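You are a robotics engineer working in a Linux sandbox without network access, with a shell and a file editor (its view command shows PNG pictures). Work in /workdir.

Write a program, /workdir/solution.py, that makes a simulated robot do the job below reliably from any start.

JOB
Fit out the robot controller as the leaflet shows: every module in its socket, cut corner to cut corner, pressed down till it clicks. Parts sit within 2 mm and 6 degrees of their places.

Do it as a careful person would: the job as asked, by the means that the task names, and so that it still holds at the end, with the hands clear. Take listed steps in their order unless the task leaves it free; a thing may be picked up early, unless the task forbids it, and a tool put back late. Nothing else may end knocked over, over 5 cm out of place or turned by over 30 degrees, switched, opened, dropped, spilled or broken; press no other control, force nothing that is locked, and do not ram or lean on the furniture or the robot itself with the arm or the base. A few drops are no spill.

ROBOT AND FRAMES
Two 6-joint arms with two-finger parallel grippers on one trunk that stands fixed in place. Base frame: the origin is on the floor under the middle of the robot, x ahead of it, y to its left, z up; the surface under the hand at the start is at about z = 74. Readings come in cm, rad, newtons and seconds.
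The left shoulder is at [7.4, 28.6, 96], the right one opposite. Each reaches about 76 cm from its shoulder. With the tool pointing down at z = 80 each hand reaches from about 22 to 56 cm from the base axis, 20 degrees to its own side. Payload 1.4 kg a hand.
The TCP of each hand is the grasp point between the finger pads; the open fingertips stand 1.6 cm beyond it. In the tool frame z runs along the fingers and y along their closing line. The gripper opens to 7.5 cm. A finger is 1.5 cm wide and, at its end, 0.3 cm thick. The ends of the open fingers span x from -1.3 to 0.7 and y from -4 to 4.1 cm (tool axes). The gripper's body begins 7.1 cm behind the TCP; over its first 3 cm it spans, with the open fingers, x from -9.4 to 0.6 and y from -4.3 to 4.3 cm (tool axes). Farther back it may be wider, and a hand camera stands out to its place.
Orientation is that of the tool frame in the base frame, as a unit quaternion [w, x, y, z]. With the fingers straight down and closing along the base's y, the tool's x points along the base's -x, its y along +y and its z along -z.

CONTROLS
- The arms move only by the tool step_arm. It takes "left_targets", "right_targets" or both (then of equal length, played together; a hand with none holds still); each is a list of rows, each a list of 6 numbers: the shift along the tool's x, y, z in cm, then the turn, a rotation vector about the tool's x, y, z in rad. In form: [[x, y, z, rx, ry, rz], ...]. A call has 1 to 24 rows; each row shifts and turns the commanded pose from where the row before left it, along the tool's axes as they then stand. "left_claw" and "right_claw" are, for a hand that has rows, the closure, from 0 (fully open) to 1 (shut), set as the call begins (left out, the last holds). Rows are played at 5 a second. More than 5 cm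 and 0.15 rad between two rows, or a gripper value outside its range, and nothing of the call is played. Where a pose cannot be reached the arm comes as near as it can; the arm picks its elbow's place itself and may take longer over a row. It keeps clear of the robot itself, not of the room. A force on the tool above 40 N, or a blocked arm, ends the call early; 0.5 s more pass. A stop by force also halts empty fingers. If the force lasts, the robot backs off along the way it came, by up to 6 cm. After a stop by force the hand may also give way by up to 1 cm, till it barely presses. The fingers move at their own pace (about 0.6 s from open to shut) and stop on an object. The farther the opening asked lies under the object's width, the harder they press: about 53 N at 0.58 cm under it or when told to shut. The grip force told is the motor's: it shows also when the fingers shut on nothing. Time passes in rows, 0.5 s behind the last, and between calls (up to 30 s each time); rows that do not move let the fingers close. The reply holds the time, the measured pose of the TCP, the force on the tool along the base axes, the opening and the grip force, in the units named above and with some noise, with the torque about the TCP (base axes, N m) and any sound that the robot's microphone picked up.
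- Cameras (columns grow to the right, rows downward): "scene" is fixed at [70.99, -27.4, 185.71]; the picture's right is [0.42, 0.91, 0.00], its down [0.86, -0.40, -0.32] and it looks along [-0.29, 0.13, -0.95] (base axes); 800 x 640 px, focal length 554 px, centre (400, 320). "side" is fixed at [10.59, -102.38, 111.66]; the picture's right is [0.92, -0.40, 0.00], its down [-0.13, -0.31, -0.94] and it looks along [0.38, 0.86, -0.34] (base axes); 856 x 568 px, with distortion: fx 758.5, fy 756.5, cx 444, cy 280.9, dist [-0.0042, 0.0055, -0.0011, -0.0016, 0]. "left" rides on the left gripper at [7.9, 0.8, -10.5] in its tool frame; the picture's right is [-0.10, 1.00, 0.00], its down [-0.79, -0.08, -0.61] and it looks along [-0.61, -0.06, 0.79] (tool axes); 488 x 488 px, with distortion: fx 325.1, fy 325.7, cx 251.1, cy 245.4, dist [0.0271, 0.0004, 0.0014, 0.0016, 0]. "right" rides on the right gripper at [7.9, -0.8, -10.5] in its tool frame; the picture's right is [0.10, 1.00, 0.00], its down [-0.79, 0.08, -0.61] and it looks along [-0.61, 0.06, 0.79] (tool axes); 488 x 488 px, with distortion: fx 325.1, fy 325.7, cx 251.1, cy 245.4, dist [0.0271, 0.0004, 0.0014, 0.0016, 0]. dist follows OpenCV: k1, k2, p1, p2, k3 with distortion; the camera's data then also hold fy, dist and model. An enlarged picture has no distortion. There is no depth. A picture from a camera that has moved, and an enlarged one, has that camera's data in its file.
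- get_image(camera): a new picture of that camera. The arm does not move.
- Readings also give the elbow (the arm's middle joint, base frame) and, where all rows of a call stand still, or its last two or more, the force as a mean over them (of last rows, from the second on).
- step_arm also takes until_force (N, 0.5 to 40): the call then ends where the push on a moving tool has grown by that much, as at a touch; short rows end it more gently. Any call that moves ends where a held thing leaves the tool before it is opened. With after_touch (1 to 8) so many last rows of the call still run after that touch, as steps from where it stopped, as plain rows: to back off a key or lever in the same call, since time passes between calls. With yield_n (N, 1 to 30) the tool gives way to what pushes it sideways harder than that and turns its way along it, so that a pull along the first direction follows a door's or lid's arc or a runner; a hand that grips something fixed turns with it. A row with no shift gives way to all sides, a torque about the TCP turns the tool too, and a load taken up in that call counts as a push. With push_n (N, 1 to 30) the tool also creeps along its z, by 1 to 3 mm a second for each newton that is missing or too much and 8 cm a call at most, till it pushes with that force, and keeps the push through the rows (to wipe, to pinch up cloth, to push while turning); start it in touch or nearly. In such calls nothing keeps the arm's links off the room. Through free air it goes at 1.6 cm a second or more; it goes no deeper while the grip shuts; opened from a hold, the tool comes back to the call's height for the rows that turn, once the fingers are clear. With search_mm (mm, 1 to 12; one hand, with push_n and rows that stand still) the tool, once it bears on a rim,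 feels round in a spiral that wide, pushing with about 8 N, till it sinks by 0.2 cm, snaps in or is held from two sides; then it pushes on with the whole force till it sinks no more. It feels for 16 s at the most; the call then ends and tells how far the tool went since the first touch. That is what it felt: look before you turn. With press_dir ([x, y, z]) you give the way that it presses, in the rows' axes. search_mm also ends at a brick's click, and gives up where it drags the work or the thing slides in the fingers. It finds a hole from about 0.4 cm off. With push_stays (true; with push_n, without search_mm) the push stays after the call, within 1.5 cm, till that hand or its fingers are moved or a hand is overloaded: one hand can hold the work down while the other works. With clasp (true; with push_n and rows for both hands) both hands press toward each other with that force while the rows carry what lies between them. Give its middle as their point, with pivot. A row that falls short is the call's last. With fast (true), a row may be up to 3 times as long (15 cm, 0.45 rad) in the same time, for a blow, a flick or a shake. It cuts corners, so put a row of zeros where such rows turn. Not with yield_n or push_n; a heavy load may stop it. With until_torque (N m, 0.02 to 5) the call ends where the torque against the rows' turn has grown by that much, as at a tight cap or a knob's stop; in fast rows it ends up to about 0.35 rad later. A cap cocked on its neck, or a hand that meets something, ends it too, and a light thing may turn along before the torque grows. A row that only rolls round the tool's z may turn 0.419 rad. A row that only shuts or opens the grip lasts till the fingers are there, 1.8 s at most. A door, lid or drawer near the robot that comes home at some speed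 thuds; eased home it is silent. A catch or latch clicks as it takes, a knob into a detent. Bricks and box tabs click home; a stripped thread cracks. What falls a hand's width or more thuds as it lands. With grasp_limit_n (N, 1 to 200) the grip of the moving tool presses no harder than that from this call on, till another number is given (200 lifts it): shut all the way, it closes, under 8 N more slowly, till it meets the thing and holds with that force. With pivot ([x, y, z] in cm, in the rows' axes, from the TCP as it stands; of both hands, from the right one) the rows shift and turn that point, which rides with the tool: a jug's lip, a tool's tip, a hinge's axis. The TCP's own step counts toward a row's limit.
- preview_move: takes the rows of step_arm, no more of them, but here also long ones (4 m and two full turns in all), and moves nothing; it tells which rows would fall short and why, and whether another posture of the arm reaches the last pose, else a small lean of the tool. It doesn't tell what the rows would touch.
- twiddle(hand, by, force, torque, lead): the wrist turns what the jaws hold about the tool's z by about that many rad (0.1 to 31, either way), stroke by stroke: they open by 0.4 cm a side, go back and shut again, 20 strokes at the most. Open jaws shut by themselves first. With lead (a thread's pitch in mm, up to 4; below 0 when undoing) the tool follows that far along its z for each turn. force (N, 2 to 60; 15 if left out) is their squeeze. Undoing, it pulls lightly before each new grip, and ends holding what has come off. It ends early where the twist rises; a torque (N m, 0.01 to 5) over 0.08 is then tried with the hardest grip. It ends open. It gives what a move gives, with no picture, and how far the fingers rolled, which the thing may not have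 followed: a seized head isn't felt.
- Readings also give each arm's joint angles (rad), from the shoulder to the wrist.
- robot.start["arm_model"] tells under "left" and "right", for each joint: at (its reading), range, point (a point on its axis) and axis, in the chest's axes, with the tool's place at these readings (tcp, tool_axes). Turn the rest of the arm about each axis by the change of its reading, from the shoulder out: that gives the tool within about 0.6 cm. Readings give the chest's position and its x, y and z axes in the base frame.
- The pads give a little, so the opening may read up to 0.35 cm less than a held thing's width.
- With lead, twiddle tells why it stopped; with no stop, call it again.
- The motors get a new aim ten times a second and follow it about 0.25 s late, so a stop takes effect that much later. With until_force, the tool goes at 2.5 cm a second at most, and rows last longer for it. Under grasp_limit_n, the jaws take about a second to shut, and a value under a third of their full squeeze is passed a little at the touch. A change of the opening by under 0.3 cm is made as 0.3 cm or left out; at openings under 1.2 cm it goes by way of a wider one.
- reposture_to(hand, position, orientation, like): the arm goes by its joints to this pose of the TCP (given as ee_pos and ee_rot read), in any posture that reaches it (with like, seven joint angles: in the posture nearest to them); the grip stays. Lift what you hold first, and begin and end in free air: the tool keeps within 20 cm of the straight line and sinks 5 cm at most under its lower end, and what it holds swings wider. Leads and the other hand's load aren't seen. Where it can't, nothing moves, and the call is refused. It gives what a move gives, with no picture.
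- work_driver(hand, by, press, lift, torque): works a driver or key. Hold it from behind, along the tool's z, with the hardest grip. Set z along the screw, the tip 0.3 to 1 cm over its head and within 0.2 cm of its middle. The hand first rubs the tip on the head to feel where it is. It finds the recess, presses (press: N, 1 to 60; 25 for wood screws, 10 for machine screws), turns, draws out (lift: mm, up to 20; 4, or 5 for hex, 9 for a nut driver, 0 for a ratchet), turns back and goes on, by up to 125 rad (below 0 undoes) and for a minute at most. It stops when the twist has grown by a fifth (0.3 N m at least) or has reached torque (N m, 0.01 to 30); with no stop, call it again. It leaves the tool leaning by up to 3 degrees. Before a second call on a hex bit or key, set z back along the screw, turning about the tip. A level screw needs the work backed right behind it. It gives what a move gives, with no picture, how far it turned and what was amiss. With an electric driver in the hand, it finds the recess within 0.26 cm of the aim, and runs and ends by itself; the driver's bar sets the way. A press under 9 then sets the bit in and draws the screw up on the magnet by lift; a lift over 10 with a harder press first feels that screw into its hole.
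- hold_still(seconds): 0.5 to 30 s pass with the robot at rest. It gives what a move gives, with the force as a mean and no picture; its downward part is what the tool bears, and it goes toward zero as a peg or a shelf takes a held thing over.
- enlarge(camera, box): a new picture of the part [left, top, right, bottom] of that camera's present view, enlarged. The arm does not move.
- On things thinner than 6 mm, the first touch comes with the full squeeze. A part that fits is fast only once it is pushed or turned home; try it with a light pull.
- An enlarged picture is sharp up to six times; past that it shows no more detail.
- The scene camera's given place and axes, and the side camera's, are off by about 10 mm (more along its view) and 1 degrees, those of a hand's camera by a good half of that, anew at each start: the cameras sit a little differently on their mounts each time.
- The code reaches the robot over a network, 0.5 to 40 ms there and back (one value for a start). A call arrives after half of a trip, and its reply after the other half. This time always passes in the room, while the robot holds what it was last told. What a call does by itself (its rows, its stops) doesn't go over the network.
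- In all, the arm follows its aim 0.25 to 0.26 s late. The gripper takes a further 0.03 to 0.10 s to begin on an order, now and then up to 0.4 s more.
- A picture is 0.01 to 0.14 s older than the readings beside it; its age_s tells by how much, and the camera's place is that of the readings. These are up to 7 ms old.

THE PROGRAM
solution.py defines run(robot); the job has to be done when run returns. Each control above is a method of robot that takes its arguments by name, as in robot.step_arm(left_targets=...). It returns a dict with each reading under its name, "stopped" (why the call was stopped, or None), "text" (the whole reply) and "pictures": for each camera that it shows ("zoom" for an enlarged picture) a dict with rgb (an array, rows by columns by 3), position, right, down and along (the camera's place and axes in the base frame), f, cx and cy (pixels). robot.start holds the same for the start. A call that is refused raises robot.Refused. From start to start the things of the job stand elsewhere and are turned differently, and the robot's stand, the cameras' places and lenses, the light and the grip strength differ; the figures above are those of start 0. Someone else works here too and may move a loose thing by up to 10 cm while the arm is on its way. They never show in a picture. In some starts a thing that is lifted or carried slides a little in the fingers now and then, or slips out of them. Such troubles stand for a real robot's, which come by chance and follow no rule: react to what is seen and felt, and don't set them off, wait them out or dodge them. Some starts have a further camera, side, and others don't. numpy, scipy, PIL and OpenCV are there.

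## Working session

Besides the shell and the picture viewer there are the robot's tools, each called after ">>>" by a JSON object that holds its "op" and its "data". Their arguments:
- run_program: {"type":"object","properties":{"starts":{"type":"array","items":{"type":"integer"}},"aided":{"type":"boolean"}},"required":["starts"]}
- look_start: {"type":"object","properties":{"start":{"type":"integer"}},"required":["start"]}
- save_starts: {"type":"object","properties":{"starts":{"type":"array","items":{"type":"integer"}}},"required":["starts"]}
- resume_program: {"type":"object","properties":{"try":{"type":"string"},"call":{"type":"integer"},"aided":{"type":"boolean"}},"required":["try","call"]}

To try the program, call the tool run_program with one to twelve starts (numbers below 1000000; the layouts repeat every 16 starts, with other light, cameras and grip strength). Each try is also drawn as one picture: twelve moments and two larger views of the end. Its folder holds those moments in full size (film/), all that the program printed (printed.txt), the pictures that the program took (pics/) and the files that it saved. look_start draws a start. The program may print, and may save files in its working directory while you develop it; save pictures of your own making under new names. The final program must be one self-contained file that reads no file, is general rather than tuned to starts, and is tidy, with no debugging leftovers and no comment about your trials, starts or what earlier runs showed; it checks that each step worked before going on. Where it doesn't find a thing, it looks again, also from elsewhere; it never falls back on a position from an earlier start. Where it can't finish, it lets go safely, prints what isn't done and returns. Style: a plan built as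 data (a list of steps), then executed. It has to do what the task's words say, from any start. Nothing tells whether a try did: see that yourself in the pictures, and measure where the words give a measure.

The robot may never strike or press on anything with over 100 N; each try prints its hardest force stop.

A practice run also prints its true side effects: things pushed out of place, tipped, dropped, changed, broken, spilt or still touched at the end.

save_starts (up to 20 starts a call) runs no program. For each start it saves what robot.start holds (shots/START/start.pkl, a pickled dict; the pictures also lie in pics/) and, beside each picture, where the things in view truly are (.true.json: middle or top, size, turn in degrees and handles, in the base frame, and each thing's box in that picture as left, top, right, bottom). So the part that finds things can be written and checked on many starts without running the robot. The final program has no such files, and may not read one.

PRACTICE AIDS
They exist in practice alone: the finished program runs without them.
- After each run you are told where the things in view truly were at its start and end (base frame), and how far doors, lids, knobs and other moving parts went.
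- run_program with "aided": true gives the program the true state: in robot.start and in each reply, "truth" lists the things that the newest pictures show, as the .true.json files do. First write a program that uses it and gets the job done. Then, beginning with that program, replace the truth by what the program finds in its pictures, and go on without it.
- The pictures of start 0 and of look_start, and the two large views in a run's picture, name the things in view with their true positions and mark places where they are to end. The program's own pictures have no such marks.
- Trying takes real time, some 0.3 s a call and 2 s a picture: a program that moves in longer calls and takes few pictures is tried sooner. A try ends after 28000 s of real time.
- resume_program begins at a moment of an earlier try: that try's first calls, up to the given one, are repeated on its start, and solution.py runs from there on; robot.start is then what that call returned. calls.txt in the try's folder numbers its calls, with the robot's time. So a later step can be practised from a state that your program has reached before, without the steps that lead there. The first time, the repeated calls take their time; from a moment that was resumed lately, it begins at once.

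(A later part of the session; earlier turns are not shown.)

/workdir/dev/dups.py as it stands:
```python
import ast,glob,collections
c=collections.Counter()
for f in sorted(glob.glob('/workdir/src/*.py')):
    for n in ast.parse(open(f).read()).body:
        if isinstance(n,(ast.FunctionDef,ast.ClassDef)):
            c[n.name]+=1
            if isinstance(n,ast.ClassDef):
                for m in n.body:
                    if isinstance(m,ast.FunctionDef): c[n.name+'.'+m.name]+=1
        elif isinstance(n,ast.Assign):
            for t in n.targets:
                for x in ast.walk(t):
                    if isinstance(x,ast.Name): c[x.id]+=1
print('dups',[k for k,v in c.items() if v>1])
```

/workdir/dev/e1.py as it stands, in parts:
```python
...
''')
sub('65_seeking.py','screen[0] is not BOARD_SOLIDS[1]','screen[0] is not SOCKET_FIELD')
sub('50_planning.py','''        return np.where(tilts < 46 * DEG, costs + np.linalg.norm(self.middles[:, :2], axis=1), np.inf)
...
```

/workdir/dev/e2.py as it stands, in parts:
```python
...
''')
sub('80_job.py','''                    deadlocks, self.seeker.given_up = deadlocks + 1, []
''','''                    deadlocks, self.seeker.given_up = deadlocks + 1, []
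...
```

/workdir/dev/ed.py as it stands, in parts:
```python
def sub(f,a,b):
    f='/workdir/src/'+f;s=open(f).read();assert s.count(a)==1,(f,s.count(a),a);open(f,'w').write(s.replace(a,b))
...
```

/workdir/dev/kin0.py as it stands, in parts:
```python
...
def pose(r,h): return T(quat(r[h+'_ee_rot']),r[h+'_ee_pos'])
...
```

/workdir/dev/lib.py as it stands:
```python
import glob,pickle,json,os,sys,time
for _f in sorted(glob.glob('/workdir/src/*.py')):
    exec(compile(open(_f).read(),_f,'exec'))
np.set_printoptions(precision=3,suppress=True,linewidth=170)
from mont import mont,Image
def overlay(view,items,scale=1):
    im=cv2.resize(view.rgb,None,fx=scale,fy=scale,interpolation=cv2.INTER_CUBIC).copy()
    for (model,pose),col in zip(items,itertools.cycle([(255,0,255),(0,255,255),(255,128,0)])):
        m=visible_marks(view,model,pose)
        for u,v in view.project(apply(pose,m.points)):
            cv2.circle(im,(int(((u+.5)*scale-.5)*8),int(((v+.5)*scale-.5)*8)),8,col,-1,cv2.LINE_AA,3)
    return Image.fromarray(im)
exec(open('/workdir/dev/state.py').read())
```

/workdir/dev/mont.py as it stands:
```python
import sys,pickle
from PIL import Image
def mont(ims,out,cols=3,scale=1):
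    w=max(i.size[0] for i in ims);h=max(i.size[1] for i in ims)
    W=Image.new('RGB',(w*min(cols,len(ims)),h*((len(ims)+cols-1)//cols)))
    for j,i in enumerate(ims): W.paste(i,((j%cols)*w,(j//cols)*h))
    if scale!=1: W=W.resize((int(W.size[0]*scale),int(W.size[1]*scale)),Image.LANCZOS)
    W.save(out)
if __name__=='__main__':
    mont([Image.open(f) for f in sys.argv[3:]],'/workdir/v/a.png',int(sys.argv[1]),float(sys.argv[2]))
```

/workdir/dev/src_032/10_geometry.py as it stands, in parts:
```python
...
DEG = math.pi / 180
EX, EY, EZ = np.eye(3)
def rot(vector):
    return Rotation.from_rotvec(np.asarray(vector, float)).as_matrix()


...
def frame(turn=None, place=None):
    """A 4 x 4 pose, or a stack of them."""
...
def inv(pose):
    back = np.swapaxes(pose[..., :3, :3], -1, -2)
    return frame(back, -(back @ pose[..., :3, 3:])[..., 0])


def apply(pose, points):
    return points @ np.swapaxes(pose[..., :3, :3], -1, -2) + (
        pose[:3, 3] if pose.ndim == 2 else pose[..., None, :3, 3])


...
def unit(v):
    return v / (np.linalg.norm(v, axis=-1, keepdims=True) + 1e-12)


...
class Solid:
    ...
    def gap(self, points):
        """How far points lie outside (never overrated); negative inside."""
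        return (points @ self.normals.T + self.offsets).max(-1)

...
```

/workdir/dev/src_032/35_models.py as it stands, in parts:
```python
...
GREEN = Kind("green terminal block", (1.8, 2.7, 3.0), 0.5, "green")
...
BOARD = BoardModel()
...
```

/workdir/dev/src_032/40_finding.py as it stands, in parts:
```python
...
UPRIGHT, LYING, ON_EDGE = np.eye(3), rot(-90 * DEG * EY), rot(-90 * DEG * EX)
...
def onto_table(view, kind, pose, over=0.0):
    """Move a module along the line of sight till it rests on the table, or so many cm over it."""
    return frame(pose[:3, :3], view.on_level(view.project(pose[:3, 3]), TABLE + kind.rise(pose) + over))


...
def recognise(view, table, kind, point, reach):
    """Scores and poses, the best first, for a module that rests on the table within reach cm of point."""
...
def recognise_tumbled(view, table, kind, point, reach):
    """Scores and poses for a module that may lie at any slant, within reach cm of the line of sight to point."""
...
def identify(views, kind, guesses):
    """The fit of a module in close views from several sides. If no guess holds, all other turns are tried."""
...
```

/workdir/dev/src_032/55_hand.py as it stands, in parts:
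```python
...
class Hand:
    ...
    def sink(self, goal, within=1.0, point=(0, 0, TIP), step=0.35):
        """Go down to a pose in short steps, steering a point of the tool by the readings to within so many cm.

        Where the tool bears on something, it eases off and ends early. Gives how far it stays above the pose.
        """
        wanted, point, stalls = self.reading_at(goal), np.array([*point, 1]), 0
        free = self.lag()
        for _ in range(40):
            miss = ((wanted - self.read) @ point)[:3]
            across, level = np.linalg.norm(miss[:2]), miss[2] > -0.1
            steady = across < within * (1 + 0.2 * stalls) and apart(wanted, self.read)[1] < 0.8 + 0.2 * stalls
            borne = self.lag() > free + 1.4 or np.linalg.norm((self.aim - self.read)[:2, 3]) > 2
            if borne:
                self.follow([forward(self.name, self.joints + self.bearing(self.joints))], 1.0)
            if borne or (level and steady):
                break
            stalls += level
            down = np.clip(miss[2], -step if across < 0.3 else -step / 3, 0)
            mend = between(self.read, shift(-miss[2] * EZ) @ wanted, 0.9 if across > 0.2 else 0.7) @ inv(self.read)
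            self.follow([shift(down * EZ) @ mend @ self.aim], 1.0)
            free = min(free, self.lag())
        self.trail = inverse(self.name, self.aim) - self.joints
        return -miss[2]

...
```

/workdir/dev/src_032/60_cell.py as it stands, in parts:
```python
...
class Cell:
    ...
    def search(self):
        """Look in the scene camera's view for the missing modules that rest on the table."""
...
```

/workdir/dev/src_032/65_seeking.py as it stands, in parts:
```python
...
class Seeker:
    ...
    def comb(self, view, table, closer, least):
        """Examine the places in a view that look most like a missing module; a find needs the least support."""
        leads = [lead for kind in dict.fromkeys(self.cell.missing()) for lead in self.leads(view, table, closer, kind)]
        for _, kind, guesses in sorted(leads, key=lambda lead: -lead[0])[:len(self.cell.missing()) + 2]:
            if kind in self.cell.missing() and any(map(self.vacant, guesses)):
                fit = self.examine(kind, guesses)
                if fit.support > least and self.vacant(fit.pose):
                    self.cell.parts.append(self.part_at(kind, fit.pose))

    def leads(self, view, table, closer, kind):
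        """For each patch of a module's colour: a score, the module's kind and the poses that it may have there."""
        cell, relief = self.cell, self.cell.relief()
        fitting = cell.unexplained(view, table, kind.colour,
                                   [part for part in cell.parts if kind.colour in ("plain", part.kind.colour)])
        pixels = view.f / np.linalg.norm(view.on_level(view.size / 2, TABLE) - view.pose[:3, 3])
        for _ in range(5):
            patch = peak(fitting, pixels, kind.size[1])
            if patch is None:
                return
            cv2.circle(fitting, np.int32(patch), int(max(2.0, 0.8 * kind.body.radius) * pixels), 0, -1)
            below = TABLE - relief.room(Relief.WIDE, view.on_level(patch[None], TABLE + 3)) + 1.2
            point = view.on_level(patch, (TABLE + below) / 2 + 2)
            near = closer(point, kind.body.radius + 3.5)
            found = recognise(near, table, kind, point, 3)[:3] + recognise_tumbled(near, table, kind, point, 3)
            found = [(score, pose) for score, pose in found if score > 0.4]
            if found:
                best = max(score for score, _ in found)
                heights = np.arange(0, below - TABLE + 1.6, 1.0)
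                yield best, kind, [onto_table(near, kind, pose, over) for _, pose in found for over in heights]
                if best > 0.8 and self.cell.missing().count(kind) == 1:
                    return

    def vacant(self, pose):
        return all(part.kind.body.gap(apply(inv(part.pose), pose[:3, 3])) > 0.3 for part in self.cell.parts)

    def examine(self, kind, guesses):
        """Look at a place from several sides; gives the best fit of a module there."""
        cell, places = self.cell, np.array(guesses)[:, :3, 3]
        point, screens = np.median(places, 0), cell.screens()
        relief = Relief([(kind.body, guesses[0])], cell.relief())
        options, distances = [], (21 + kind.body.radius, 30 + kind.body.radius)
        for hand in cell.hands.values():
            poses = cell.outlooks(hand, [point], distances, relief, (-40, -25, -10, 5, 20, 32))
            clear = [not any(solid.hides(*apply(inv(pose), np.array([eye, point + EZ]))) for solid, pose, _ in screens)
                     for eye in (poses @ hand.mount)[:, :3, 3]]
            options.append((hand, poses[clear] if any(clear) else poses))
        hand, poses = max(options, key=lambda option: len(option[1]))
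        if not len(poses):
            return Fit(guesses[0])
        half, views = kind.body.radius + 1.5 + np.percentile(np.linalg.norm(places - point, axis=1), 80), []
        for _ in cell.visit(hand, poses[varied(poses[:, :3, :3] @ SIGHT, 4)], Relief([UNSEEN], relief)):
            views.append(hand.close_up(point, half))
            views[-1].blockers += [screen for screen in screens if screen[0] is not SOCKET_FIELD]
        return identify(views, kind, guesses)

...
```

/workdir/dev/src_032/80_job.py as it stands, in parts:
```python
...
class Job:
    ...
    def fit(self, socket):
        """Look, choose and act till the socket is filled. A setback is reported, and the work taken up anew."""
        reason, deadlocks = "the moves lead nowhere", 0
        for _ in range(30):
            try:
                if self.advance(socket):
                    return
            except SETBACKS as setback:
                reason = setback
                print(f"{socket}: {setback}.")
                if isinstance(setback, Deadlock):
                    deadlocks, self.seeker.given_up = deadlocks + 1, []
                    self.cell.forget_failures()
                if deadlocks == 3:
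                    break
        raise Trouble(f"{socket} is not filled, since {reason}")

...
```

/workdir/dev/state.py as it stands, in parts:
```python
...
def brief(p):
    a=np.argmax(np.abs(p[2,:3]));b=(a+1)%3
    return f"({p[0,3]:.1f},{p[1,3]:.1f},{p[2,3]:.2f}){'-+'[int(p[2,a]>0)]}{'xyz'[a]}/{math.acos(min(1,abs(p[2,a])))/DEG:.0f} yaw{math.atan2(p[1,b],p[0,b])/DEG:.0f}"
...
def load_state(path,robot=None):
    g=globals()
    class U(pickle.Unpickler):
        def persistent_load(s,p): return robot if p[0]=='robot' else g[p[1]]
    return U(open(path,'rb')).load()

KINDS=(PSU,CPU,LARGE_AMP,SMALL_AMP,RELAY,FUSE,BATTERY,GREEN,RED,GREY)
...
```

```bash
cd /workdir && cat dev/r9.py; python dev/r9.py 032_start140 left 1017 1042 2>&1 | cut -c1-200; python dev/mont.py 4 0.6 runs/032_start137/dbg/1642_identify{0,1,2,3}.jpg runs/032_start137/dbg/1623_tumbled.jpg runs/032_start140/dbg/102[17]_near.jpg runs/032_start140/dbg/1034_near.jpg
```

```text
from lib import *
def recs(d):
    f=open(d+'/rec.pkl','rb');out=[]
    while 1:
        try: out.append(pickle.load(f))
        except EOFError: return out
R=recs('/workdir/runs/'+sys.argv[1]);h=sys.argv[2]
np.set_printoptions(precision=1)
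for n in range(int(sys.argv[3]),int(sys.argv[4])):
    name,kw,e=R[n-1]
    if h+'_joint angles' in e: print(n,name,[k for k in kw if 'targets' in k],len(kw.get(h+'_targets',[])),e[h+'_ee_pos'],e[h+'_opening'],e.get(h+'_contact_force'),np.delete(e[h+'_joint angles'],2)/DEG,e['stopped'],[l[:150] for l in e['text'].split('\n') if 'reach' in l])
1018 step_arm ['left_targets'] 13 [59.08, 34.04, 80.93] 5.4 [-5.7, 0.1, 0.0] [  1.8  68.1  39.   59.9 104.2 -22.7] None []
1019 step_arm ['left_targets'] 13 [65.65, 49.44, 77.34] 5.4 [4.0, 0.7, -0.2] [-12.1  78.2  32.   36.3 120.5  31.8] None []
1020 step_arm ['left_targets'] 1 [65.58, 49.42, 77.23] 5.4 [3.4, -0.4, 0.2] [-12.1  78.3  32.2  36.3 120.5  31.8] None []
1023 step_arm ['left_targets'] 15 [66.14, 51.08, 76.74] 0.0 [-5.0, -1.8, 0.7] [-23.5  68.5  56.7  20.6  89.   90.2] None []
1024 step_arm ['left_targets'] 2 [66.16, 51.16, 76.81] 0.0 [-2.5, -2.3, 0.6] [-23.6  68.4  56.6  20.5  89.   90.2] None []
1025 reposture_to [] 0 [66.94, 51.57, 77.78] 0.0 [-1.1, -0.4, 1.5] [-23.7  68.7  54.8  20.4  88.9  90.2] None []
1026 step_arm ['left_targets'] 1 [66.94, 51.56, 77.79] 0.0 [0.2, 0.4, 0.2] [-23.7  68.6  54.8  20.4  88.9  90.2] None []
1029 step_arm ['left_targets'] 16 [67.54, 51.62, 78.54] 5.38 [4.4, 1.9, -1.0] [-15.2  77.9  31.7  29.8 111.8  21.2] None []
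1030 step_arm ['left_targets'] 2 [67.45, 51.59, 78.39] 5.38 [2.4, 0.9, 0.7] [-15.2  77.9  31.9  29.8 111.8  21.2] None []
1031 reposture_to [] 0 [67.44, 51.59, 78.38] 5.38 [1.5, 0.7, -0.2] [-15.2  77.9  31.9  29.8 111.8  21.2] None []
1032 step_arm ['left_targets'] 4 [67.43, 51.59, 78.36] 5.38 [2.3, 0.6, 1.1] [-15.2  77.9  32.   29.8 111.8  21.2] None []
1033 step_arm ['left_targets'] 1 [67.43, 51.58, 78.35] 5.38 [2.0, 0.4, -0.5] [-15.2  77.9  32.   29.8 111.8  21.2] None []
1036 step_arm ['left_targets'] 20 [68.06, 52.64, 76.2] 0.0 [-5.3, -1.3, 1.8] [-14.7  71.5  58.6   5.4  96.4 -84. ] None []
1037 step_arm ['left_targets'] 1 [68.27, 52.72, 76.55] 0.0 [-1.6, -0.4, 0.1] [-14.7  71.4  58.2   5.4  96.4 -84. ] None []
1040 step_arm ['left_targets'] 17 [67.63, 51.91, 77.77] 0.0 [-0.5, -0.6, 0.4] [-19.1  70.9  48.9  14.2  92.5   2.7] None []
1041 step_arm ['left_targets'] 1 [67.64, 51.89, 77.77] 0.0 [-0.1, 0.7, 0.5] [-19.1  70.9  49.   14.1  92.5   2.7] None []
```

View /workdir/v/a.png

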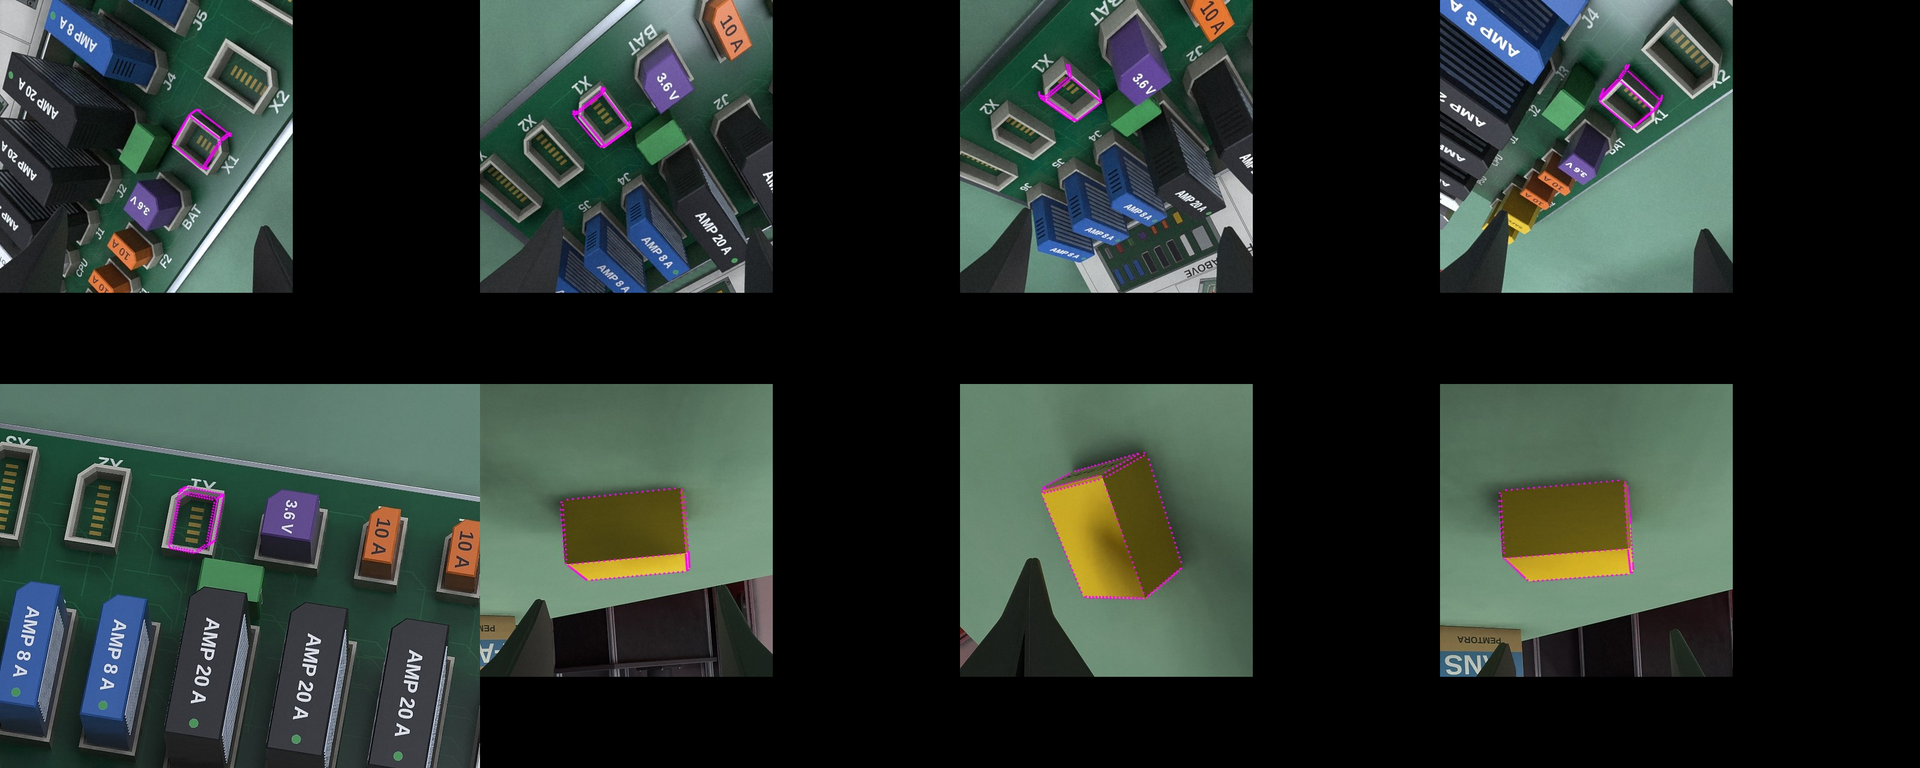

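```bash
cd /workdir && sed -n 1,180p src/40_finding.py; sed -n 110,224p src/30_views.py
```

```text
# ---------------------------------------------------------------- finding things in pictures

# Hue (degrees) and least strength of each colour, with the table as the reference for the light.
HUES = {"green": (-140, 0.46), "yellow": (-78, 0.33), "orange": (-39, 0.24), "red": (-2, 0.5), "purple": (63, 0.3),
        "blue": (122, 0.14)}
TABLE_TINT = -0.24 - 0.17j
UPRIGHT, LYING, ON_EDGE = np.eye(3), rot(-90 * DEG * EY), rot(-90 * DEG * EX)
FLAT_TURNS = [rot(yaw * DEG * EZ) @ face for face in (LYING, UPRIGHT, ON_EDGE) for yaw in range(0, 180, 6)]
CUBE_TURNS = np.round(Rotation.create_group("O").as_matrix())


def table_colour(view):
    spots = grid(np.arange(24.0, 70), np.arange(-52.0, 52), [TABLE])
    colours = view.colours(view.project(spots[view.open_to(spots)])[:, None])[:, 0]
    red, green, blue = colours.T
    return np.median(colours[(green > 1.08 * red) & (green > blue) & (green < 1.7 * red)], 0)


def tints(view, table):
    """Each pixel's departure from grey as a complex number, and its brightness against the table."""
    logs = np.log(view.image + 10) - np.log(table + 10).astype(np.float32)
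    return (logs[..., 0] - logs[..., 1]) + 1j * (logs[..., 2] - logs[..., 1]) + TABLE_TINT, logs.mean(-1)


def likeness(view, table, colour):
    """How well each pixel fits a colour, from 0 to 1."""
    tint, light = tints(view, table)
    if colour == "table":
        found = (np.abs(tint - TABLE_TINT) < 0.12) & (np.abs(light) < 0.7)
    elif colour == "paper":
        found = (np.abs(tint + 0.05j) < 0.15) & (light > 0.15)
    elif colour == "plain":
        found = np.clip((0.18 - np.abs(tint)) / 0.06, 0, 1)
    else:
        hue, least = HUES[colour]
        astray = np.abs(np.angle(tint * np.exp(-1j * hue * DEG))) / DEG
        found = np.clip((24 - astray) / 8, 0, 1) * np.clip((np.abs(tint) - least) / 0.08 + 0.5, 0, 1)
    return found.astype(np.float32)


def slack_in(axes, pose, slack):
    """A covariance given along and about the axes of a frame, in the axes of pose."""
    carry = adjoint(inv(pose) @ axes)
    return carry @ np.diag(np.array(slack) ** 2) @ carry.T


def level_slack(pose, across, up, tilt, turn):
    return slack_in(shift(pose[:3, 3]), pose, (across, across, up, tilt, tilt, turn))


def resting(kind, turn, place):
    """The pose of a module that rests on the table."""
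    pose = frame(turn, (place[0], place[1], 0))
    return shift((TABLE + kind.rise(pose)) * EZ) @ pose


def settled(kind, pose):
    """The nearest pose in which the module rests flat on the table."""
    axis = np.argmax(np.abs(pose[2, :3]))
    up = pose[:3, axis] * np.sign(pose[2, axis])
    return resting(kind, turn_onto(up, EZ) @ pose[:3, :3], pose[:3, 3])


def rests_flat(kind, pose):
    return np.abs(pose[2, :3]).max() > math.cos(3.5 * DEG) and pose[2, 3] - kind.rise(pose) < TABLE + 0.7


def reach_over(kind, pose, points, way=EZ):
    """How far points have to go along a way to be past a module."""
    return (apply(pose, kind.body.corners) @ way).max() - (points @ way).min()


def top_at(kind, pose, spot):
    """The point of a module's top that lies over a spot."""
    normals, spot = kind.body.normals @ pose[:3, :3].T, np.array([spot[0], spot[1], 0])
    upward = normals[:, 2] > 0.01
    return spot + EZ * ((normals @ (pose[:3, 3] - spot) - kind.body.offsets)[upward] / normals[upward, 2]).min()


def onto_table(view, kind, pose, over=0.0):
    """Move a module along the line of sight till it rests on the table, or so many cm over it."""
    return frame(pose[:3, :3], view.on_level(view.project(pose[:3, 3]), TABLE + kind.rise(pose) + over))


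def silhouette(view, solid, pose):
    return cv2.convexHull(view.project(apply(pose, solid.corners)).astype(np.float32))[:, 0]


def blot(image, view, solid, pose, margin):
    """Clear what a body covers in an image of a view, and margin cm around it."""
    corners = apply(inv(view.pose) @ pose, solid.corners)
    if corners[:, 2].min() > 2:
        rim = np.int32(np.clip(silhouette(view, solid, pose), -5000, 5000))
        cv2.fillConvexPoly(image, rim, 0)
        cv2.polylines(image, [rim], True, 0, max(1, round(2 * margin * view.f / corners[:, 2].mean())))


def peak(fitting, pixels, size):
    """The middle of the fullest patch, in an image with so many pixels to the cm."""
    for width, least in ((0.8 * size, 0.5), (min(2.0, 0.8 * size), 0.4)):
        blurred = cv2.GaussianBlur(fitting, (0, 0), 0.35 * width * pixels)
        if blurred.max() > least:
            return np.array(cv2.minMaxLoc(blurred)[3], float)
    return None


def looks(view, kind, pose, fitting):
    """A bonus where the colour ends at the module's outline and the fins lie toward its head."""
    rim = silhouette(view, kind.body, pose)
    scale = view.f / np.linalg.norm(pose[:3, 3] - view.pose[:3, 3])
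    sides = np.roll(rim, -1, 0) - rim
    along = rim + sides * np.linspace(0.1, 0.9, 7)[:, None, None]
    outward = unit(sides[:, ::-1] * (1, -1)) * 0.35 * scale
    lengths = np.linalg.norm(sides, axis=1)
    inner, outer = (np.average(view.colours(along + way * outward, fitting)[..., 0].mean(0), weights=lengths)
                    for way in (-1, 1))
    bonus = 0.2 * (inner - outer - 0.7)
    side = apply(inv(pose), view.pose[:3, 3])[0]
    if kind.finned and abs(side) > kind.size[0] / 2 + 2:
        strip = grid([np.sign(side) / 2], np.linspace(-0.3, 0.3, 7), np.linspace(0.26, 0.42, 12)) * kind.size
        head, foot = (np.log(view.colours(view.project(apply(pose, strip * (1, 1, end)))[:, None]).mean() + 10)
                      for end in (1, -1))
        bonus += 0.4 * (np.clip(head - foot, -0.25, 0.25) - 0.25)
    return bonus


def recognise(view, table, kind, point, reach):
    """Scores and poses, the best first, for a module that rests on the table within reach cm of point."""
    pixels = view.f / np.linalg.norm(point - view.pose[:3, 3])
    guesses, rough = [onto_table(view, kind, frame(turn, point)) for turn in FLAT_TURNS], []
    for _, pose in slide_search(view, kind, guesses, reach * pixels)[:8]:
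        rough += [other for other in alike(kind, pose) if all(apart(other, known)[1] > 14 for known in rough)]
    fitting, found = likeness(view, table, kind.colour), [(0.0, None)]
    for _, pose in slide_search(view, kind, [onto_table(view, kind, pose) for pose in rough], 0.8 * pixels)[:12]:
        pose = onto_table(view, kind, pose)
        fit = fit_edges([view], kind, pose, level_slack(pose, 1, 0.05, 0.003, 0.1), (8, 6, 4, 3, 2))
        usual = 0.05 * (pose[2, 0] > 0.9) + 0.025 * (pose[2, 2] > 0.9)
        if fit.count > 25:
            found.append((fit.support + looks(view, kind, fit.pose, fitting) + usual, settled(kind, fit.pose)))
    return sorted(found, key=lambda pair: -pair[0])


def tumbled_turns(step=11.25):
    """All the ways in which a box may be turned, so many degrees apart."""
    turns = []
    for tilt in np.arange(0, 181, step) * DEG:
        for roll in np.linspace(0, 90, round(90 / step * math.sin(tilt)) + 1) * DEG:
            turns += [spin(2, yaw * DEG) @ spin(1, tilt) @ spin(2, roll) for yaw in np.arange(0, 360, step * 0.8)]
    return turns


def alike(kind, pose):
    """The poses in which a module takes up nearly the same room."""
    return [pose @ frame(turn) for turn in CUBE_TURNS if np.abs(np.abs(turn) @ kind.size - kind.size).max() < 0.9]


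def distinct(found, count):
    """The best few of (score, pose) pairs that differ from each other."""
    kept = []
    for score, pose in sorted(found, key=lambda pair: -pair[0]):
        if len(kept) < count and all(max(np.divide(apart(pose, other), (1.5, 14))) > 1 for _, other in kept):
            kept.append((score, pose))
    return kept


def recognise_tumbled(view, table, kind, point, reach):
    """Scores and poses for a module that may lie at any slant, within reach cm of the line of sight to point."""
    far = np.linalg.norm(point - view.pose[:3, 3])
    places = slide_search(view, kind, frame(tumbled_turns(), point), reach * view.f / far)
    fitting, found = likeness(view, table, kind.colour), []
    for _, pose in distinct(places[:400], 60):
        slack = slack_in(frame(view.pose[:3, :3], pose[:3, 3]), pose, [1, 1, 3] + [0.15] * 3)
        fit = fit_edges([view], kind, pose, slack, (14, 10, 8, 6, 4, 3, 2))
        if fit.count > 25:
            found.append((fit.support + looks(view, kind, fit.pose, fitting), fit.pose))
    return distinct(found, 10)


def label_bonus(view, kind, pose):


def nearest_edges(view, marks, pixels, normal, reach):
    """For each mark the offset (pixels) to the likeliest edge within reach, and that edge's contrast."""
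    step = 1.0 if reach > 4 else 0.5
    count = int(math.ceil(reach / step)) + 2
    across = np.arange(-count, count + 1) * step
    tangent = normal[:, ::-1] * (1, -1)
    taps = (pixels[:, None, None] + across[None, :, None, None] * normal[:, None, None]
            + np.array([-3, -1.5, 0, 1.5, 3])[None, None, :, None] * tangent[:, None, None])
    colour = view.colours(taps).mean(2)
    change = (colour[:, 2:] - colour[:, :-2]) / step
    signed = np.any(marks.sides != 0, 1)[:, None]
    slope = np.where(signed, np.maximum(change.mean(-1), 0), np.sqrt((change ** 2).mean(-1)))
    before, middle, after, across = slope[:, :-2], slope[:, 1:-1], slope[:, 2:], across[2:-2]
    contrast = middle / (colour[:, 2:-2].mean(-1) + 14)
    liking = np.minimum(contrast, 0.25 + 0.1 * contrast) * np.exp(-(across / reach) ** 2)
    liking = liking * ((middle >= before) & (middle > after))
    best = np.arange(len(pixels)), liking.argmax(1)
    bow = np.minimum(before[best] - 2 * middle[best] + after[best], -1e-9)
    fine = np.clip(0.5 * (before[best] - after[best]) / bow, -0.5, 0.5)
    return across[best[1]] + fine * step, np.where(liking[best] > 0, contrast[best], 0)


@dataclass
class Fit:
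    pose: np.ndarray
    support: float = 0.0
    count: int = 0
    spread: np.ndarray = None


def visible_marks(view, model, pose):
    marks = model.marks(apply(inv(pose), view.pose[:3, 3]), view.f)
    return marks[view.open_to(apply(pose, marks.points))]


def fit_edges(views, model, pose, slack, reaches=(10, 6, 3, 2), expected=None):
    """Refine a model's pose on the edges in pictures.

    slack gives how far the pose may stray from expected, along and about the model's axes.
    """
    expected = pose if expected is None else expected
    slack = np.asarray(slack, float)
    stiffness = np.diag(slack ** -2.0) if slack.ndim == 1 else np.linalg.inv(slack)
    result = Fit(pose)
    for reach in reaches:
        rows, misses, weights, nominal = [], [], [], []
        for view in views:
            marks = visible_marks(view, model, pose)
            if len(marks) < 4:
                continue
            seen, pixels, normal = image_marks(view, marks, pose)
            miss, strength = nearest_edges(view, marks, pixels, normal, reach)
            slope = np.column_stack([normal, -np.sum(normal * seen[:, :2], 1) / seen[:, 2]])
            slope = (slope * view.f / seen[:, 2:]) @ (inv(view.pose) @ pose)[:3, :3]
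            rows.append(np.hstack([slope, np.cross(marks.points, slope)]))
            misses.append(miss)
            weights.append(marks.weights * np.clip((strength - 0.015) / 0.06, 0, 1))
            nominal.append(marks.weights)
        if not rows:
            return Fit(pose)
        rows, misses, weights, nominal = map(np.concatenate, (rows, misses, weights, nominal))
        drift, step = six_of(inv(expected) @ pose), np.zeros(6)
        for width in (1.0, 0.6, 0.4, 0.3, 0.3):
            scale = max(0.7, width * reach * 0.7)
            trust = weights / (1 + ((misses - rows @ step) / scale) ** 2) ** 2 / (2 * scale) ** 2
            normal_matrix = rows.T @ (rows * trust[:, None]) + stiffness
            step = np.linalg.solve(normal_matrix, rows.T @ (trust * misses) - stiffness @ drift)
        pose = pose @ motion(step)
        agree = weights * np.exp(-0.5 * ((misses - rows @ step) / 1.0) ** 2)
        result = Fit(pose, float(agree.sum() / nominal.sum()), len(rows), np.linalg.inv(normal_matrix))
    return result


def slide_search(view, model, poses, reach, keep=1):
    """Slide the model over the picture by up to reach pixels, from each of several poses.

    Gives (score, pose) for the best places; the slide is taken as a shift across the line of sight.
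    """
    shrink = max(1, int(round(reach / 30)))
    small = cv2.resize(np.log(view.image + 14), None, fx=1 / shrink, fy=1 / shrink, interpolation=cv2.INTER_AREA)
    gx, gy = (cv2.Sobel(small, cv2.CV_32F, *order) / 4 for order in ((1, 0), (0, 1)))
    span, maps = int(reach / shrink) + 1, {}

    def response(heading, signed):
        if (heading, signed) not in maps:
            change = gx * math.cos(heading * math.pi / 8) + gy * math.sin(heading * math.pi / 8)
            total = np.sqrt((gx ** 2 + gy ** 2).mean(-1))
            along = np.maximum(change.mean(-1), 0) if signed else np.sqrt((change ** 2).mean(-1))
            level = np.minimum(along, 0.2) / 0.2 * (along / (total + 0.01)) ** 4
            level = cv2.GaussianBlur(cv2.dilate(level.astype(np.float32), np.ones((3, 3))), (0, 0), 0.8)
            maps[heading, signed] = np.pad(level, span)
        return maps[heading, signed]

    found = []
    for pose in poses:
        marks = visible_marks(view, model, pose)
        if len(marks) < 8:
            continue
        marks = marks[::max(1, len(marks) // 250)]
        seen, pixels, normal = image_marks(view, marks, pose)
        cells = np.clip((pixels + 0.5) // shrink, 0, np.array(small.shape[1::-1]) - 1).astype(int)
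        headings = np.round(np.arctan2(normal[:, 1], normal[:, 0]) * 8 / math.pi).astype(int)
        total = np.zeros((2 * span + 1,) * 2, np.float32)
        for (u, v), heading, signed, weight in zip(cells, headings, np.any(marks.sides != 0, 1), marks.weights):
            level = response(heading % (16 if signed else 8), bool(signed))
            total += weight * level[v:v + 2 * span + 1, u:u + 2 * span + 1]
        total /= marks.weights.sum()
        for _ in range(keep):
            v, u = np.unravel_index(total.argmax(), total.shape)
            slide = np.array([u - span, v - span, 0]) * shrink * np.median(seen[:, 2]) / view.f
            found.append((float(total[v, u]), shift(view.pose[:3, :3] @ slide) @ pose))
            total[max(0, v - 4):v + 5, max(0, u - 4):u + 5] = 0
    return sorted(found, key=lambda pair: -pair[0])
```

```bash
cd /workdir/dev && cat > v9.py <<'E'
exec(open('/workdir/dev/lib.py').read())
import re
rows=[]
for d in sorted(glob.glob('/workdir/runs/032_start*')):
    L=open(d+'/log.txt').read().split('\n');pend=[]
    for l in L:
        m=re.match(r'\[(\d+) \d+\] +(\w+)',l)
        if not m: continue
        if m.group(2)=='COMB': pend=[]
        if m.group(2)=='tumbled': pend.append(int(m.group(1)))
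        if m.group(2)=='FOUND' and 'truth' in l and pend:
            t=np.array([float(x) for x in re.search(r'truth \[(.*?)\]',l).group(1).split()]);best=None
            for n in pend:
                view,table,kind,point,reach=load_state(f'{d}/cases/{n:04d}_tumbled.pkl')
                if kind.name not in l: continue
                e=view.pose[:3,3];far=np.linalg.norm(np.cross(t-e,unit(point-e)))
                if best is None or far<best[0]: best=(far,kind,n)
            if best: rows.append((best[0]/best[1].body.radius,best[0],best[1].name,d[-3:],best[2]))
            pend=[]
rows.sort(reverse=True);print(len(rows))
for r in rows[:22]: print('%.2f %.2f'%r[:2],*r[2:])
E
python v9.py 2>&1 | grep -v Warn; grep -h "identify" ../runs/032*/log.txt | awk '{for(i=1;i<=NF;i++) if($i ~ /^\(/){print $(i-1)}}' | sort -n | tr '\n' ' '
```

```text
111
0.58 3.12 processor module 128 310
0.47 2.18 small amplifier 132 651
0.45 1.06 green terminal block 134 2459
0.43 1.97 small amplifier 134 1168
0.42 1.00 green terminal block 134 2499
0.41 0.97 fuse carrier 140 1360
0.41 0.97 fuse carrier 140 1328
0.41 2.34 power supply 128 191
0.40 0.94 green terminal block 137 1757
0.40 0.94 green terminal block 137 1704
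0.40 0.94 green terminal block 137 1650
0.36 0.86 fuse carrier 134 2094
0.36 1.66 small amplifier 122 887
0.35 0.82 fuse carrier 140 1549
0.34 1.07 safety relay 140 1112
0.34 0.79 green terminal block 122 1448
0.33 0.86 red terminal block 134 2645
0.33 0.86 red terminal block 140 2033
0.32 1.71 processor module 134 485
0.31 0.85 backup battery 132 1970
0.30 0.71 fuse carrier 134 2047
0.29 0.90 safety relay 140 887
0.58 0.65 0.66 0.69 0.71 0.72 0.72 0.73 0.73 0.74 0.77 0.77 0.8 0.81 0.82 0.83 0.83 0.84 0.84 0.84 0.85 0.85 0.85 0.85 0.85 0.86 0.86 0.86 0.86 0.86 0.86 0.86 0.86 0.87 0.87 0.87 0.87 0.88 0.88 0.88 0.88 0.88 0.88 0.88 0.88 0.88 0.89 0.89 0.89 0.89 0.89 0.89 0.89 0.89 0.9 0.9 0.9 0.9 0.9 0.9 0.9 0.9 0.9 0.9 0.9 0.91 0.91 0.91 0.91 0.91 0.91 0.91 0.91 0.91 0.91 0.92 0.92 0.92 0.92 0.92 0.92 0.92 0.92 0.92 0.92 0.93 0.93 0.93 0.93 0.93 0.93 0.93 0.93 0.93 0.93 0.93 0.93 0.93 0.93 0.93 0.93 0.94 0.94 0.94 0.94 0.94 0.94 0.94 0.94 0.94 0.94 0.94 0.95 0.95 0.95 0.95 0.95 0.95 0.95 0.95 0.95 0.95 0.95 0.96 0.96 0.96 0.96 0.97 0.97 0.98 
```

```bash
cd /workdir/dev && cat > v10.py <<'E'
exec(open('/workdir/dev/lib.py').read())
d='/workdir/runs/032_start137';c=load_state(d+'/state/1669.pkl').cell
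for nt,ni in ((1623,1642),(1757,1776)):
    near,table,kind,point,_=load_state(f'{d}/cases/{nt}_tumbled.pkl');views,kind,old=load_state(f'{d}/cases/{ni}_identify.pkl')
    reach=min(3,0.7*kind.body.radius)
    found=recognise(near,table,kind,point,reach)[:3]+recognise_tumbled(near,table,kind,point,reach)
    print([(round(s,2),brief(onto_table(near,kind,p,1.2))) for s,p in found])
    guesses=[onto_table(near,kind,p,o) for s,p in found if s>0.4 for o in np.arange(0,9.7,1.0)]
    if guesses:
        t=time.time();f=identify(views,kind,guesses);print(f.support,brief(f.pose),time.time()-t,flush=True)
E
python v10.py 2>&1 | grep -v Warn; grep -h -B3 -A2 -E "identify .* 0\.[567][0-9]? \(" ../runs/032_start1{2,3[24],4}*/log.txt | cut -c1-170
```

```text
[(np.float64(0.41), '(48.6,2.4,76.70)-z/0 yaw-180'), (np.float64(0.34), '(48.6,2.4,76.70)+z/0 yaw0'), (np.float64(0.33), '(48.6,2.4,76.70)-z/0 yaw0'), (np.float32(0.6), '(47.3,2.7,76.55)-x/42 yaw6'), (np.float32(0.55), '(46.5,2.7,76.99)-z/22 yaw2'), (np.float32(0.52), '(46.8,2.8,76.91)+z/23 yaw7'), (np.float32(0.51), '(46.9,2.8,76.70)+y/22 yaw-88'), (np.float32(0.51), '(47.3,4.7,77.11)+z/27 yaw110'), (np.float32(0.5), '(47.3,2.7,76.46)-x/23 yaw180'), (np.float32(0.49), '(48.7,2.3,76.81)-z/5 yaw-178'), (np.float32(0.49), '(47.6,2.8,76.76)+y/25 yaw93'), (np.float32(0.49), '(45.8,2.4,77.15)+z/32 yaw79'), (np.float32(0.48), '(48.3,3.0,76.94)-z/19 yaw0')]
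0.9015132699354006 (47.2,2.7,76.58)+y/0 yaw90 11.924694061279297
[(np.float64(0.41), '(48.6,2.4,76.70)-z/0 yaw-180'), (np.float64(0.34), '(48.6,2.4,76.70)+z/0 yaw0'), (np.float64(0.33), '(48.6,2.4,76.70)-z/0 yaw0'), (np.float32(0.6), '(47.3,2.7,76.54)-x/41 yaw6'), (np.float32(0.53), '(47.3,2.7,76.46)-x/23 yaw180'), (np.float32(0.53), '(47.3,4.7,77.11)+z/27 yaw109'), (np.float32(0.52), '(46.4,2.7,77.00)-z/22 yaw3'), (np.float32(0.51), '(45.8,2.4,77.15)+z/31 yaw79'), (np.float32(0.51), '(46.8,2.8,76.89)+z/20 yaw5'), (np.float32(0.48), '(47.5,2.7,76.55)+y/44 yaw92'), (np.float32(0.48), '(48.3,3.0,76.94)-z/20 yaw0'), (np.float32(0.47), '(47.5,2.8,76.68)+y/24 yaw91'), (np.float32(0.46), '(47.5,2.8,76.83)-x/44 yaw97')]
0.9006342153745759 (47.1,2.7,76.56)+y/1 yaw90 12.385145425796509
[2139 2951]   spot_board [ 0.   -0.   -0.03 -0.02 -0.01 -0.01]
[2139 2951] COMB ['red terminal block'] [ 75.21  -3.55 185.75]
[2140 2951]   tumbled red terminal block [ 51.01 -22.52  79.4 ] [0.67 0.63 0.63 0.59] (47.3,-24.5,76.48)+y/24 yaw-4 10.9s
[2157 2988]   identify red terminal block 4 117 0.58 (47.5,-24.5,75.68)+x/8 yaw88 85.9s
[2164 3028]   spot_board [ 0.   -0.   -0.03 -0.02 -0.01 -0.01]
[2164 3028] COMB ['red terminal block'] [ 75.21  -3.55 185.75]
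[2165 3028]   tumbled red terminal block [ 51.01 -22.52  79.4 ] [0.63 0.62 0.59 0.53] (48.6,-23.5,82.03)+y/20 yaw-1 10.2s
[2184 3067]   identify red terminal block 4 117 0.65 (47.4,-24.9,75.72)+x/1 yaw-180 82.5s
[2190 3111] COMB ['red terminal block'] [ 52.21  22.75 106.33]
[2191 3111]   tumbled red terminal block [ 50.66 -19.01  79.4 ] [0.79 0.72 0.69 0.67] (50.6,-18.3,79.68)+y/35 yaw112 7.9s
--
[650 899] COMB ['small amplifier'] [ -8.49  37.29 224.25]
[651 899]   tumbled small amplifier [51.42 -4.88 77.2 ] [0.59 0.57 0.57 0.56] (52.1,-8.2,78.31)-z/46 yaw79 10.2s
[652 899]   tumbled small amplifier [55.69 -4.06 79.4 ] [0.71 0.65 0.62 0.6 ] (53.8,-3.8,78.51)-z/32 yaw89 9.7s
[670 948]   identify small amplifier 4 117 0.77 (53.2,-4.6,78.35)+z/28 yaw-91 104.5s
[688 1006]   identify small amplifier 4 48 0.8 (53.1,-4.5,78.44)+z/28 yaw-91 11.1s
[688 1006] FOUND small amplifier (53.1,-4.5,78.44)+z/28 yaw-91  truth [53.14 -4.   78.4 ] tilt 28 [75.4, 81.4]
--
[1110 1575]   spot_board [-0.   -0.    0.01 -0.01 -0.01  0.  ]
[1110 1575] COMB ['small amplifier'] [ 37.71   7.94 235.29]
[1111 1575]   tumbled small amplifier [ 55.39 -16.93  79.4 ] [0.67 0.64 0.62 0.6 ] (54.4,-14.7,77.51)-z/11 yaw87 10.3s
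[1128 1614]   identify small amplifier 4 117 0.71 (53.8,-14.2,78.27)+z/1 yaw-90 99.1s
[1135 1653]   spot_board [-0.   -0.    0.01 -0.01 -0.01  0.01]
[1135 1653] COMB ['small amplifier'] [ 37.71   7.94 235.29]
[1136 1653]   tumbled small amplifier [ 55.39 -16.93  79.4 ] [0.71 0.64 0.64 0.62] (54.3,-14.6,78.42)-z/11 yaw87 10.8s
[1155 1696]   identify small amplifier 4 117 0.69 (53.7,-14.2,78.42)+z/1 yaw-90 94.2s
[1161 1740] COMB ['small amplifier'] [ 40.78  17.67 106.3 ]
[1167 1754] COMB ['small amplifier'] [ 38.82 -13.26 106.25]
```

```bash
cd /workdir/dev && cat > e4.py <<'E'
from ed import *
sub('65_seeking.py','''            near = closer(point, kind.body.radius + 3.5)
            found = recognise(near, table, kind, point, 3)[:3] + recognise_tumbled(near, table, kind, point, 3)
''','''            near, reach = closer(point, kind.body.radius + 3.5), min(3, 0.7 * kind.body.radius)
            found = recognise(near, table, kind, point, reach)[:3] + recognise_tumbled(near, table, kind, point, reach)
''')
sub('65_seeking.py','''                if fit.support > least and self.vacant(fit.pose):
''','''                if fit.support > least and self.vacant(fit.pose) and not self.cuts_socket(kind, fit.pose):
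''')
sub('65_seeking.py','''    def examine(self''','''    def cuts_socket(self, kind, pose):
        """Whether a module would reach into a socket's wall, as it does when an empty socket is taken for it."""
        return kind.body.gap(apply(inv(pose) @ self.cell.board, BOARD.all_marks.points)).min() < -0.55

    def examine(self''')
sub('80_job.py','for _ in range(30):','for _ in range(40):')
E
python e4.py; awk 'length>120' ../src/*.py; cat > v11.py <<'E'
exec(open('/workdir/dev/lib.py').read())
import re
K={k.name:k for k in KINDS};vals=[]
for d in sorted(glob.glob('/workdir/runs/032_start*')):
    fs=sorted(glob.glob(d+'/state/*.pkl'),key=lambda f:int(os.path.basename(f)[:-4]));L=open(d+'/log.txt').read()
    for m in re.finditer(r'\[(\d+) \d+\] FOUND (.*?) \((.*?)\)(.*)',L):
        f=f'{d}/state/{m.group(1)}.pkl'
        if not os.path.exists(f): continue
        c=load_state(f).cell;xyz=np.array(eval(m.group(3)));ps=[p for p in c.parts if np.linalg.norm(p.pose[:3,3]-xyz)<0.2]
        if ps: vals.append((ps[0].kind.body.gap(apply(inv(ps[0].pose)@c.board,BOARD.all_marks.points)).min(),d[-3:],m.group(0)[:130]))
vals.sort();print(len(vals))
for v in vals[:8]: print('%.2f'%v[0],*v[1:])
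c=load_state('/workdir/runs/032_start137/state/1669.pkl').cell
for p,yaw in (((44.2,0.1,75.49),90),((43.8,0,75.13),90),((44.3,0,75.37),90),((43.9,.2,75.31),-90)):
    pose=frame(rot((yaw-90)*DEG*EZ)@LYING,p);print(brief(pose),GREEN.body.gap(apply(inv(pose)@c.board,BOARD.all_marks.points)).min())
E
python v11.py 2>&1 | grep -v Warn
```

```text
117
-0.11 122 [459 708] FOUND large amplifier (55.2,3.0,80.26)-y/43 yaw17  truth [55.    2.77 80.3 ] tilt 56 [75.2, 85.4]
-0.09 132 [688 1006] FOUND small amplifier (53.1,-4.5,78.44)+z/28 yaw-91  truth [53.14 -4.   78.4 ] tilt 28 [75.4, 81.4]
-0.07 127 [2277 3136] FOUND grey terminal block (46.5,-1.5,76.98)+x/33 yaw1  truth [46.63 -1.93 77.  ] tilt 123 [75.4, 78.5]
-0.05 141 [1134 1541] FOUND fuse carrier (46.4,-2.4,76.81)+x/31 yaw-91  truth [46.45 -2.09 76.6 ] tilt 86 [75.2, 78.1]
-0.03 128 [860 1236] FOUND small amplifier (55.8,-20.7,78.32)+z/30 yaw-89  truth [ 55.98 -20.8   78.3 ] tilt 30 [75.3, 81.4]
-0.03 134 [639 942] FOUND large amplifier (54.5,-10.4,77.69)-x/0 yaw2  truth [54.95 -9.96 77.7 ] tilt 90 [76.4, 79.0]
-0.02 125 [721 1020] FOUND large amplifier (54.3,-19.6,79.88)+z/0 yaw-98  truth [ 54.21 -19.35  79.9 ] tilt 0 [76.4, 83.4]
-0.02 120 [755 1057] FOUND small amplifier (46.0,-13.0,77.38)-x/0 yaw-125  truth [ 46.14 -13.3   77.4 ] tilt 90 [76.4, 78.4]
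(44.2,0.1,75.49)+x/0 yaw90 -0.61000000000001
(43.8,0.0,75.13)+x/0 yaw90 -0.720911620980409
(44.3,0.0,75.37)+x/0 yaw90 -0.7205582455656159
(43.9,0.2,75.31)+x/0 yaw-90 -0.5209116209804079
```

```bash
cd /workdir && sed -i 's/BOARD.all_marks.points)).min() < -0.55/BOARD.all_marks.points)).min() < -0.4/' src/65_seeking.py && python dev/dups.py && python dev/build.py && python -m pyflakes solution.py 2>&1 | head; awk 'length>120' solution.py; grep -nE "open\(|exec\(|truth|pickle|import os|start ?[0-9]" solution.py; wc -l solution.py; timeout 500 python dev/smoke2.py 3 2>&1 | tail -3; cp solution.py dev/solution_033.py; cp -r src dev/src_033
```

```text
dups []
python3.13: No module named pyflakes
2539 solution.py
[-0.17 -0.    0.05] False
[0.5 0.  2.8] right
the small amplifier is not seen in J6
```

```bash
cd /workdir && cat > dev/names.py <<'E'
import ast,builtins,symtable,re,collections
s=open('/workdir/solution.py').read();g={};exec(compile(s,'solution','exec'),g)
def walk(t):
    for y in t.get_symbols():
        if y.is_global() and y.is_referenced() and y.get_name() not in g and not hasattr(builtins,y.get_name()): print('undefined',y.get_name(),t.get_name())
    for c in t.get_children(): walk(c)
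walk(symtable.symtable(s,'solution','exec'))
tree=ast.parse(s);words=collections.Counter(re.findall(r'\w+',s))
for n in ast.walk(tree):
    if isinstance(n,(ast.FunctionDef,ast.ClassDef)) and words[n.name]<2: print('unused',n.name)
    if isinstance(n,ast.Name) and isinstance(n.ctx,ast.Store) and words[n.id]<2: print('unused',n.id)
defined={n.name for n in ast.walk(tree) if isinstance(n,ast.FunctionDef)}|{n.attr for n in ast.walk(tree) if isinstance(n,ast.Attribute) and isinstance(n.ctx,ast.Store)}
for n in ast.walk(tree):
    if isinstance(n,ast.Attribute) and isinstance(n.value,(ast.Name,ast.Attribute)):
        o=n.value.id if isinstance(n.value,ast.Name) else n.value.attr
        if o in('self','cell','hand','seeker','planner','handler','kinematics','routes','relief') and n.attr not in defined: print('attr?',o,n.attr,n.lineno)
E
python dev/names.py | sort | uniq | head -40
```

```text
attr? self CELL 1036
attr? self CELL 1048
attr? self CELL 1058
attr? self COARSE 1063
attr? self FINE 1062
attr? self FLANK 573
attr? self FLOOR 284
attr? self LINKS 1068
attr? self LOW 1036
attr? self LOW 1048
attr? self MARGINS 1026
attr? self MARGINS 1034
attr? self OUTER 572
attr? self RESTS 1775
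attr? self RESTS 1888
attr? self RINGS 669
attr? self SHAPE 1026
attr? self SHAPE 1048
attr? self SHAPE 1057
attr? self SLACK 297
attr? self SLACK 298
attr? self lines 382
attr? self sides 381
attr? self ways 381
attr? self weights 381
undefined angle top
undefined face top
undefined flank top
undefined hand top
undefined levels top
undefined quarter top
undefined side top
undefined socket top
undefined thick top
undefined x top
undefined y top
undefined yaw top
undefined z top
unused __getitem__
unused __len__
```

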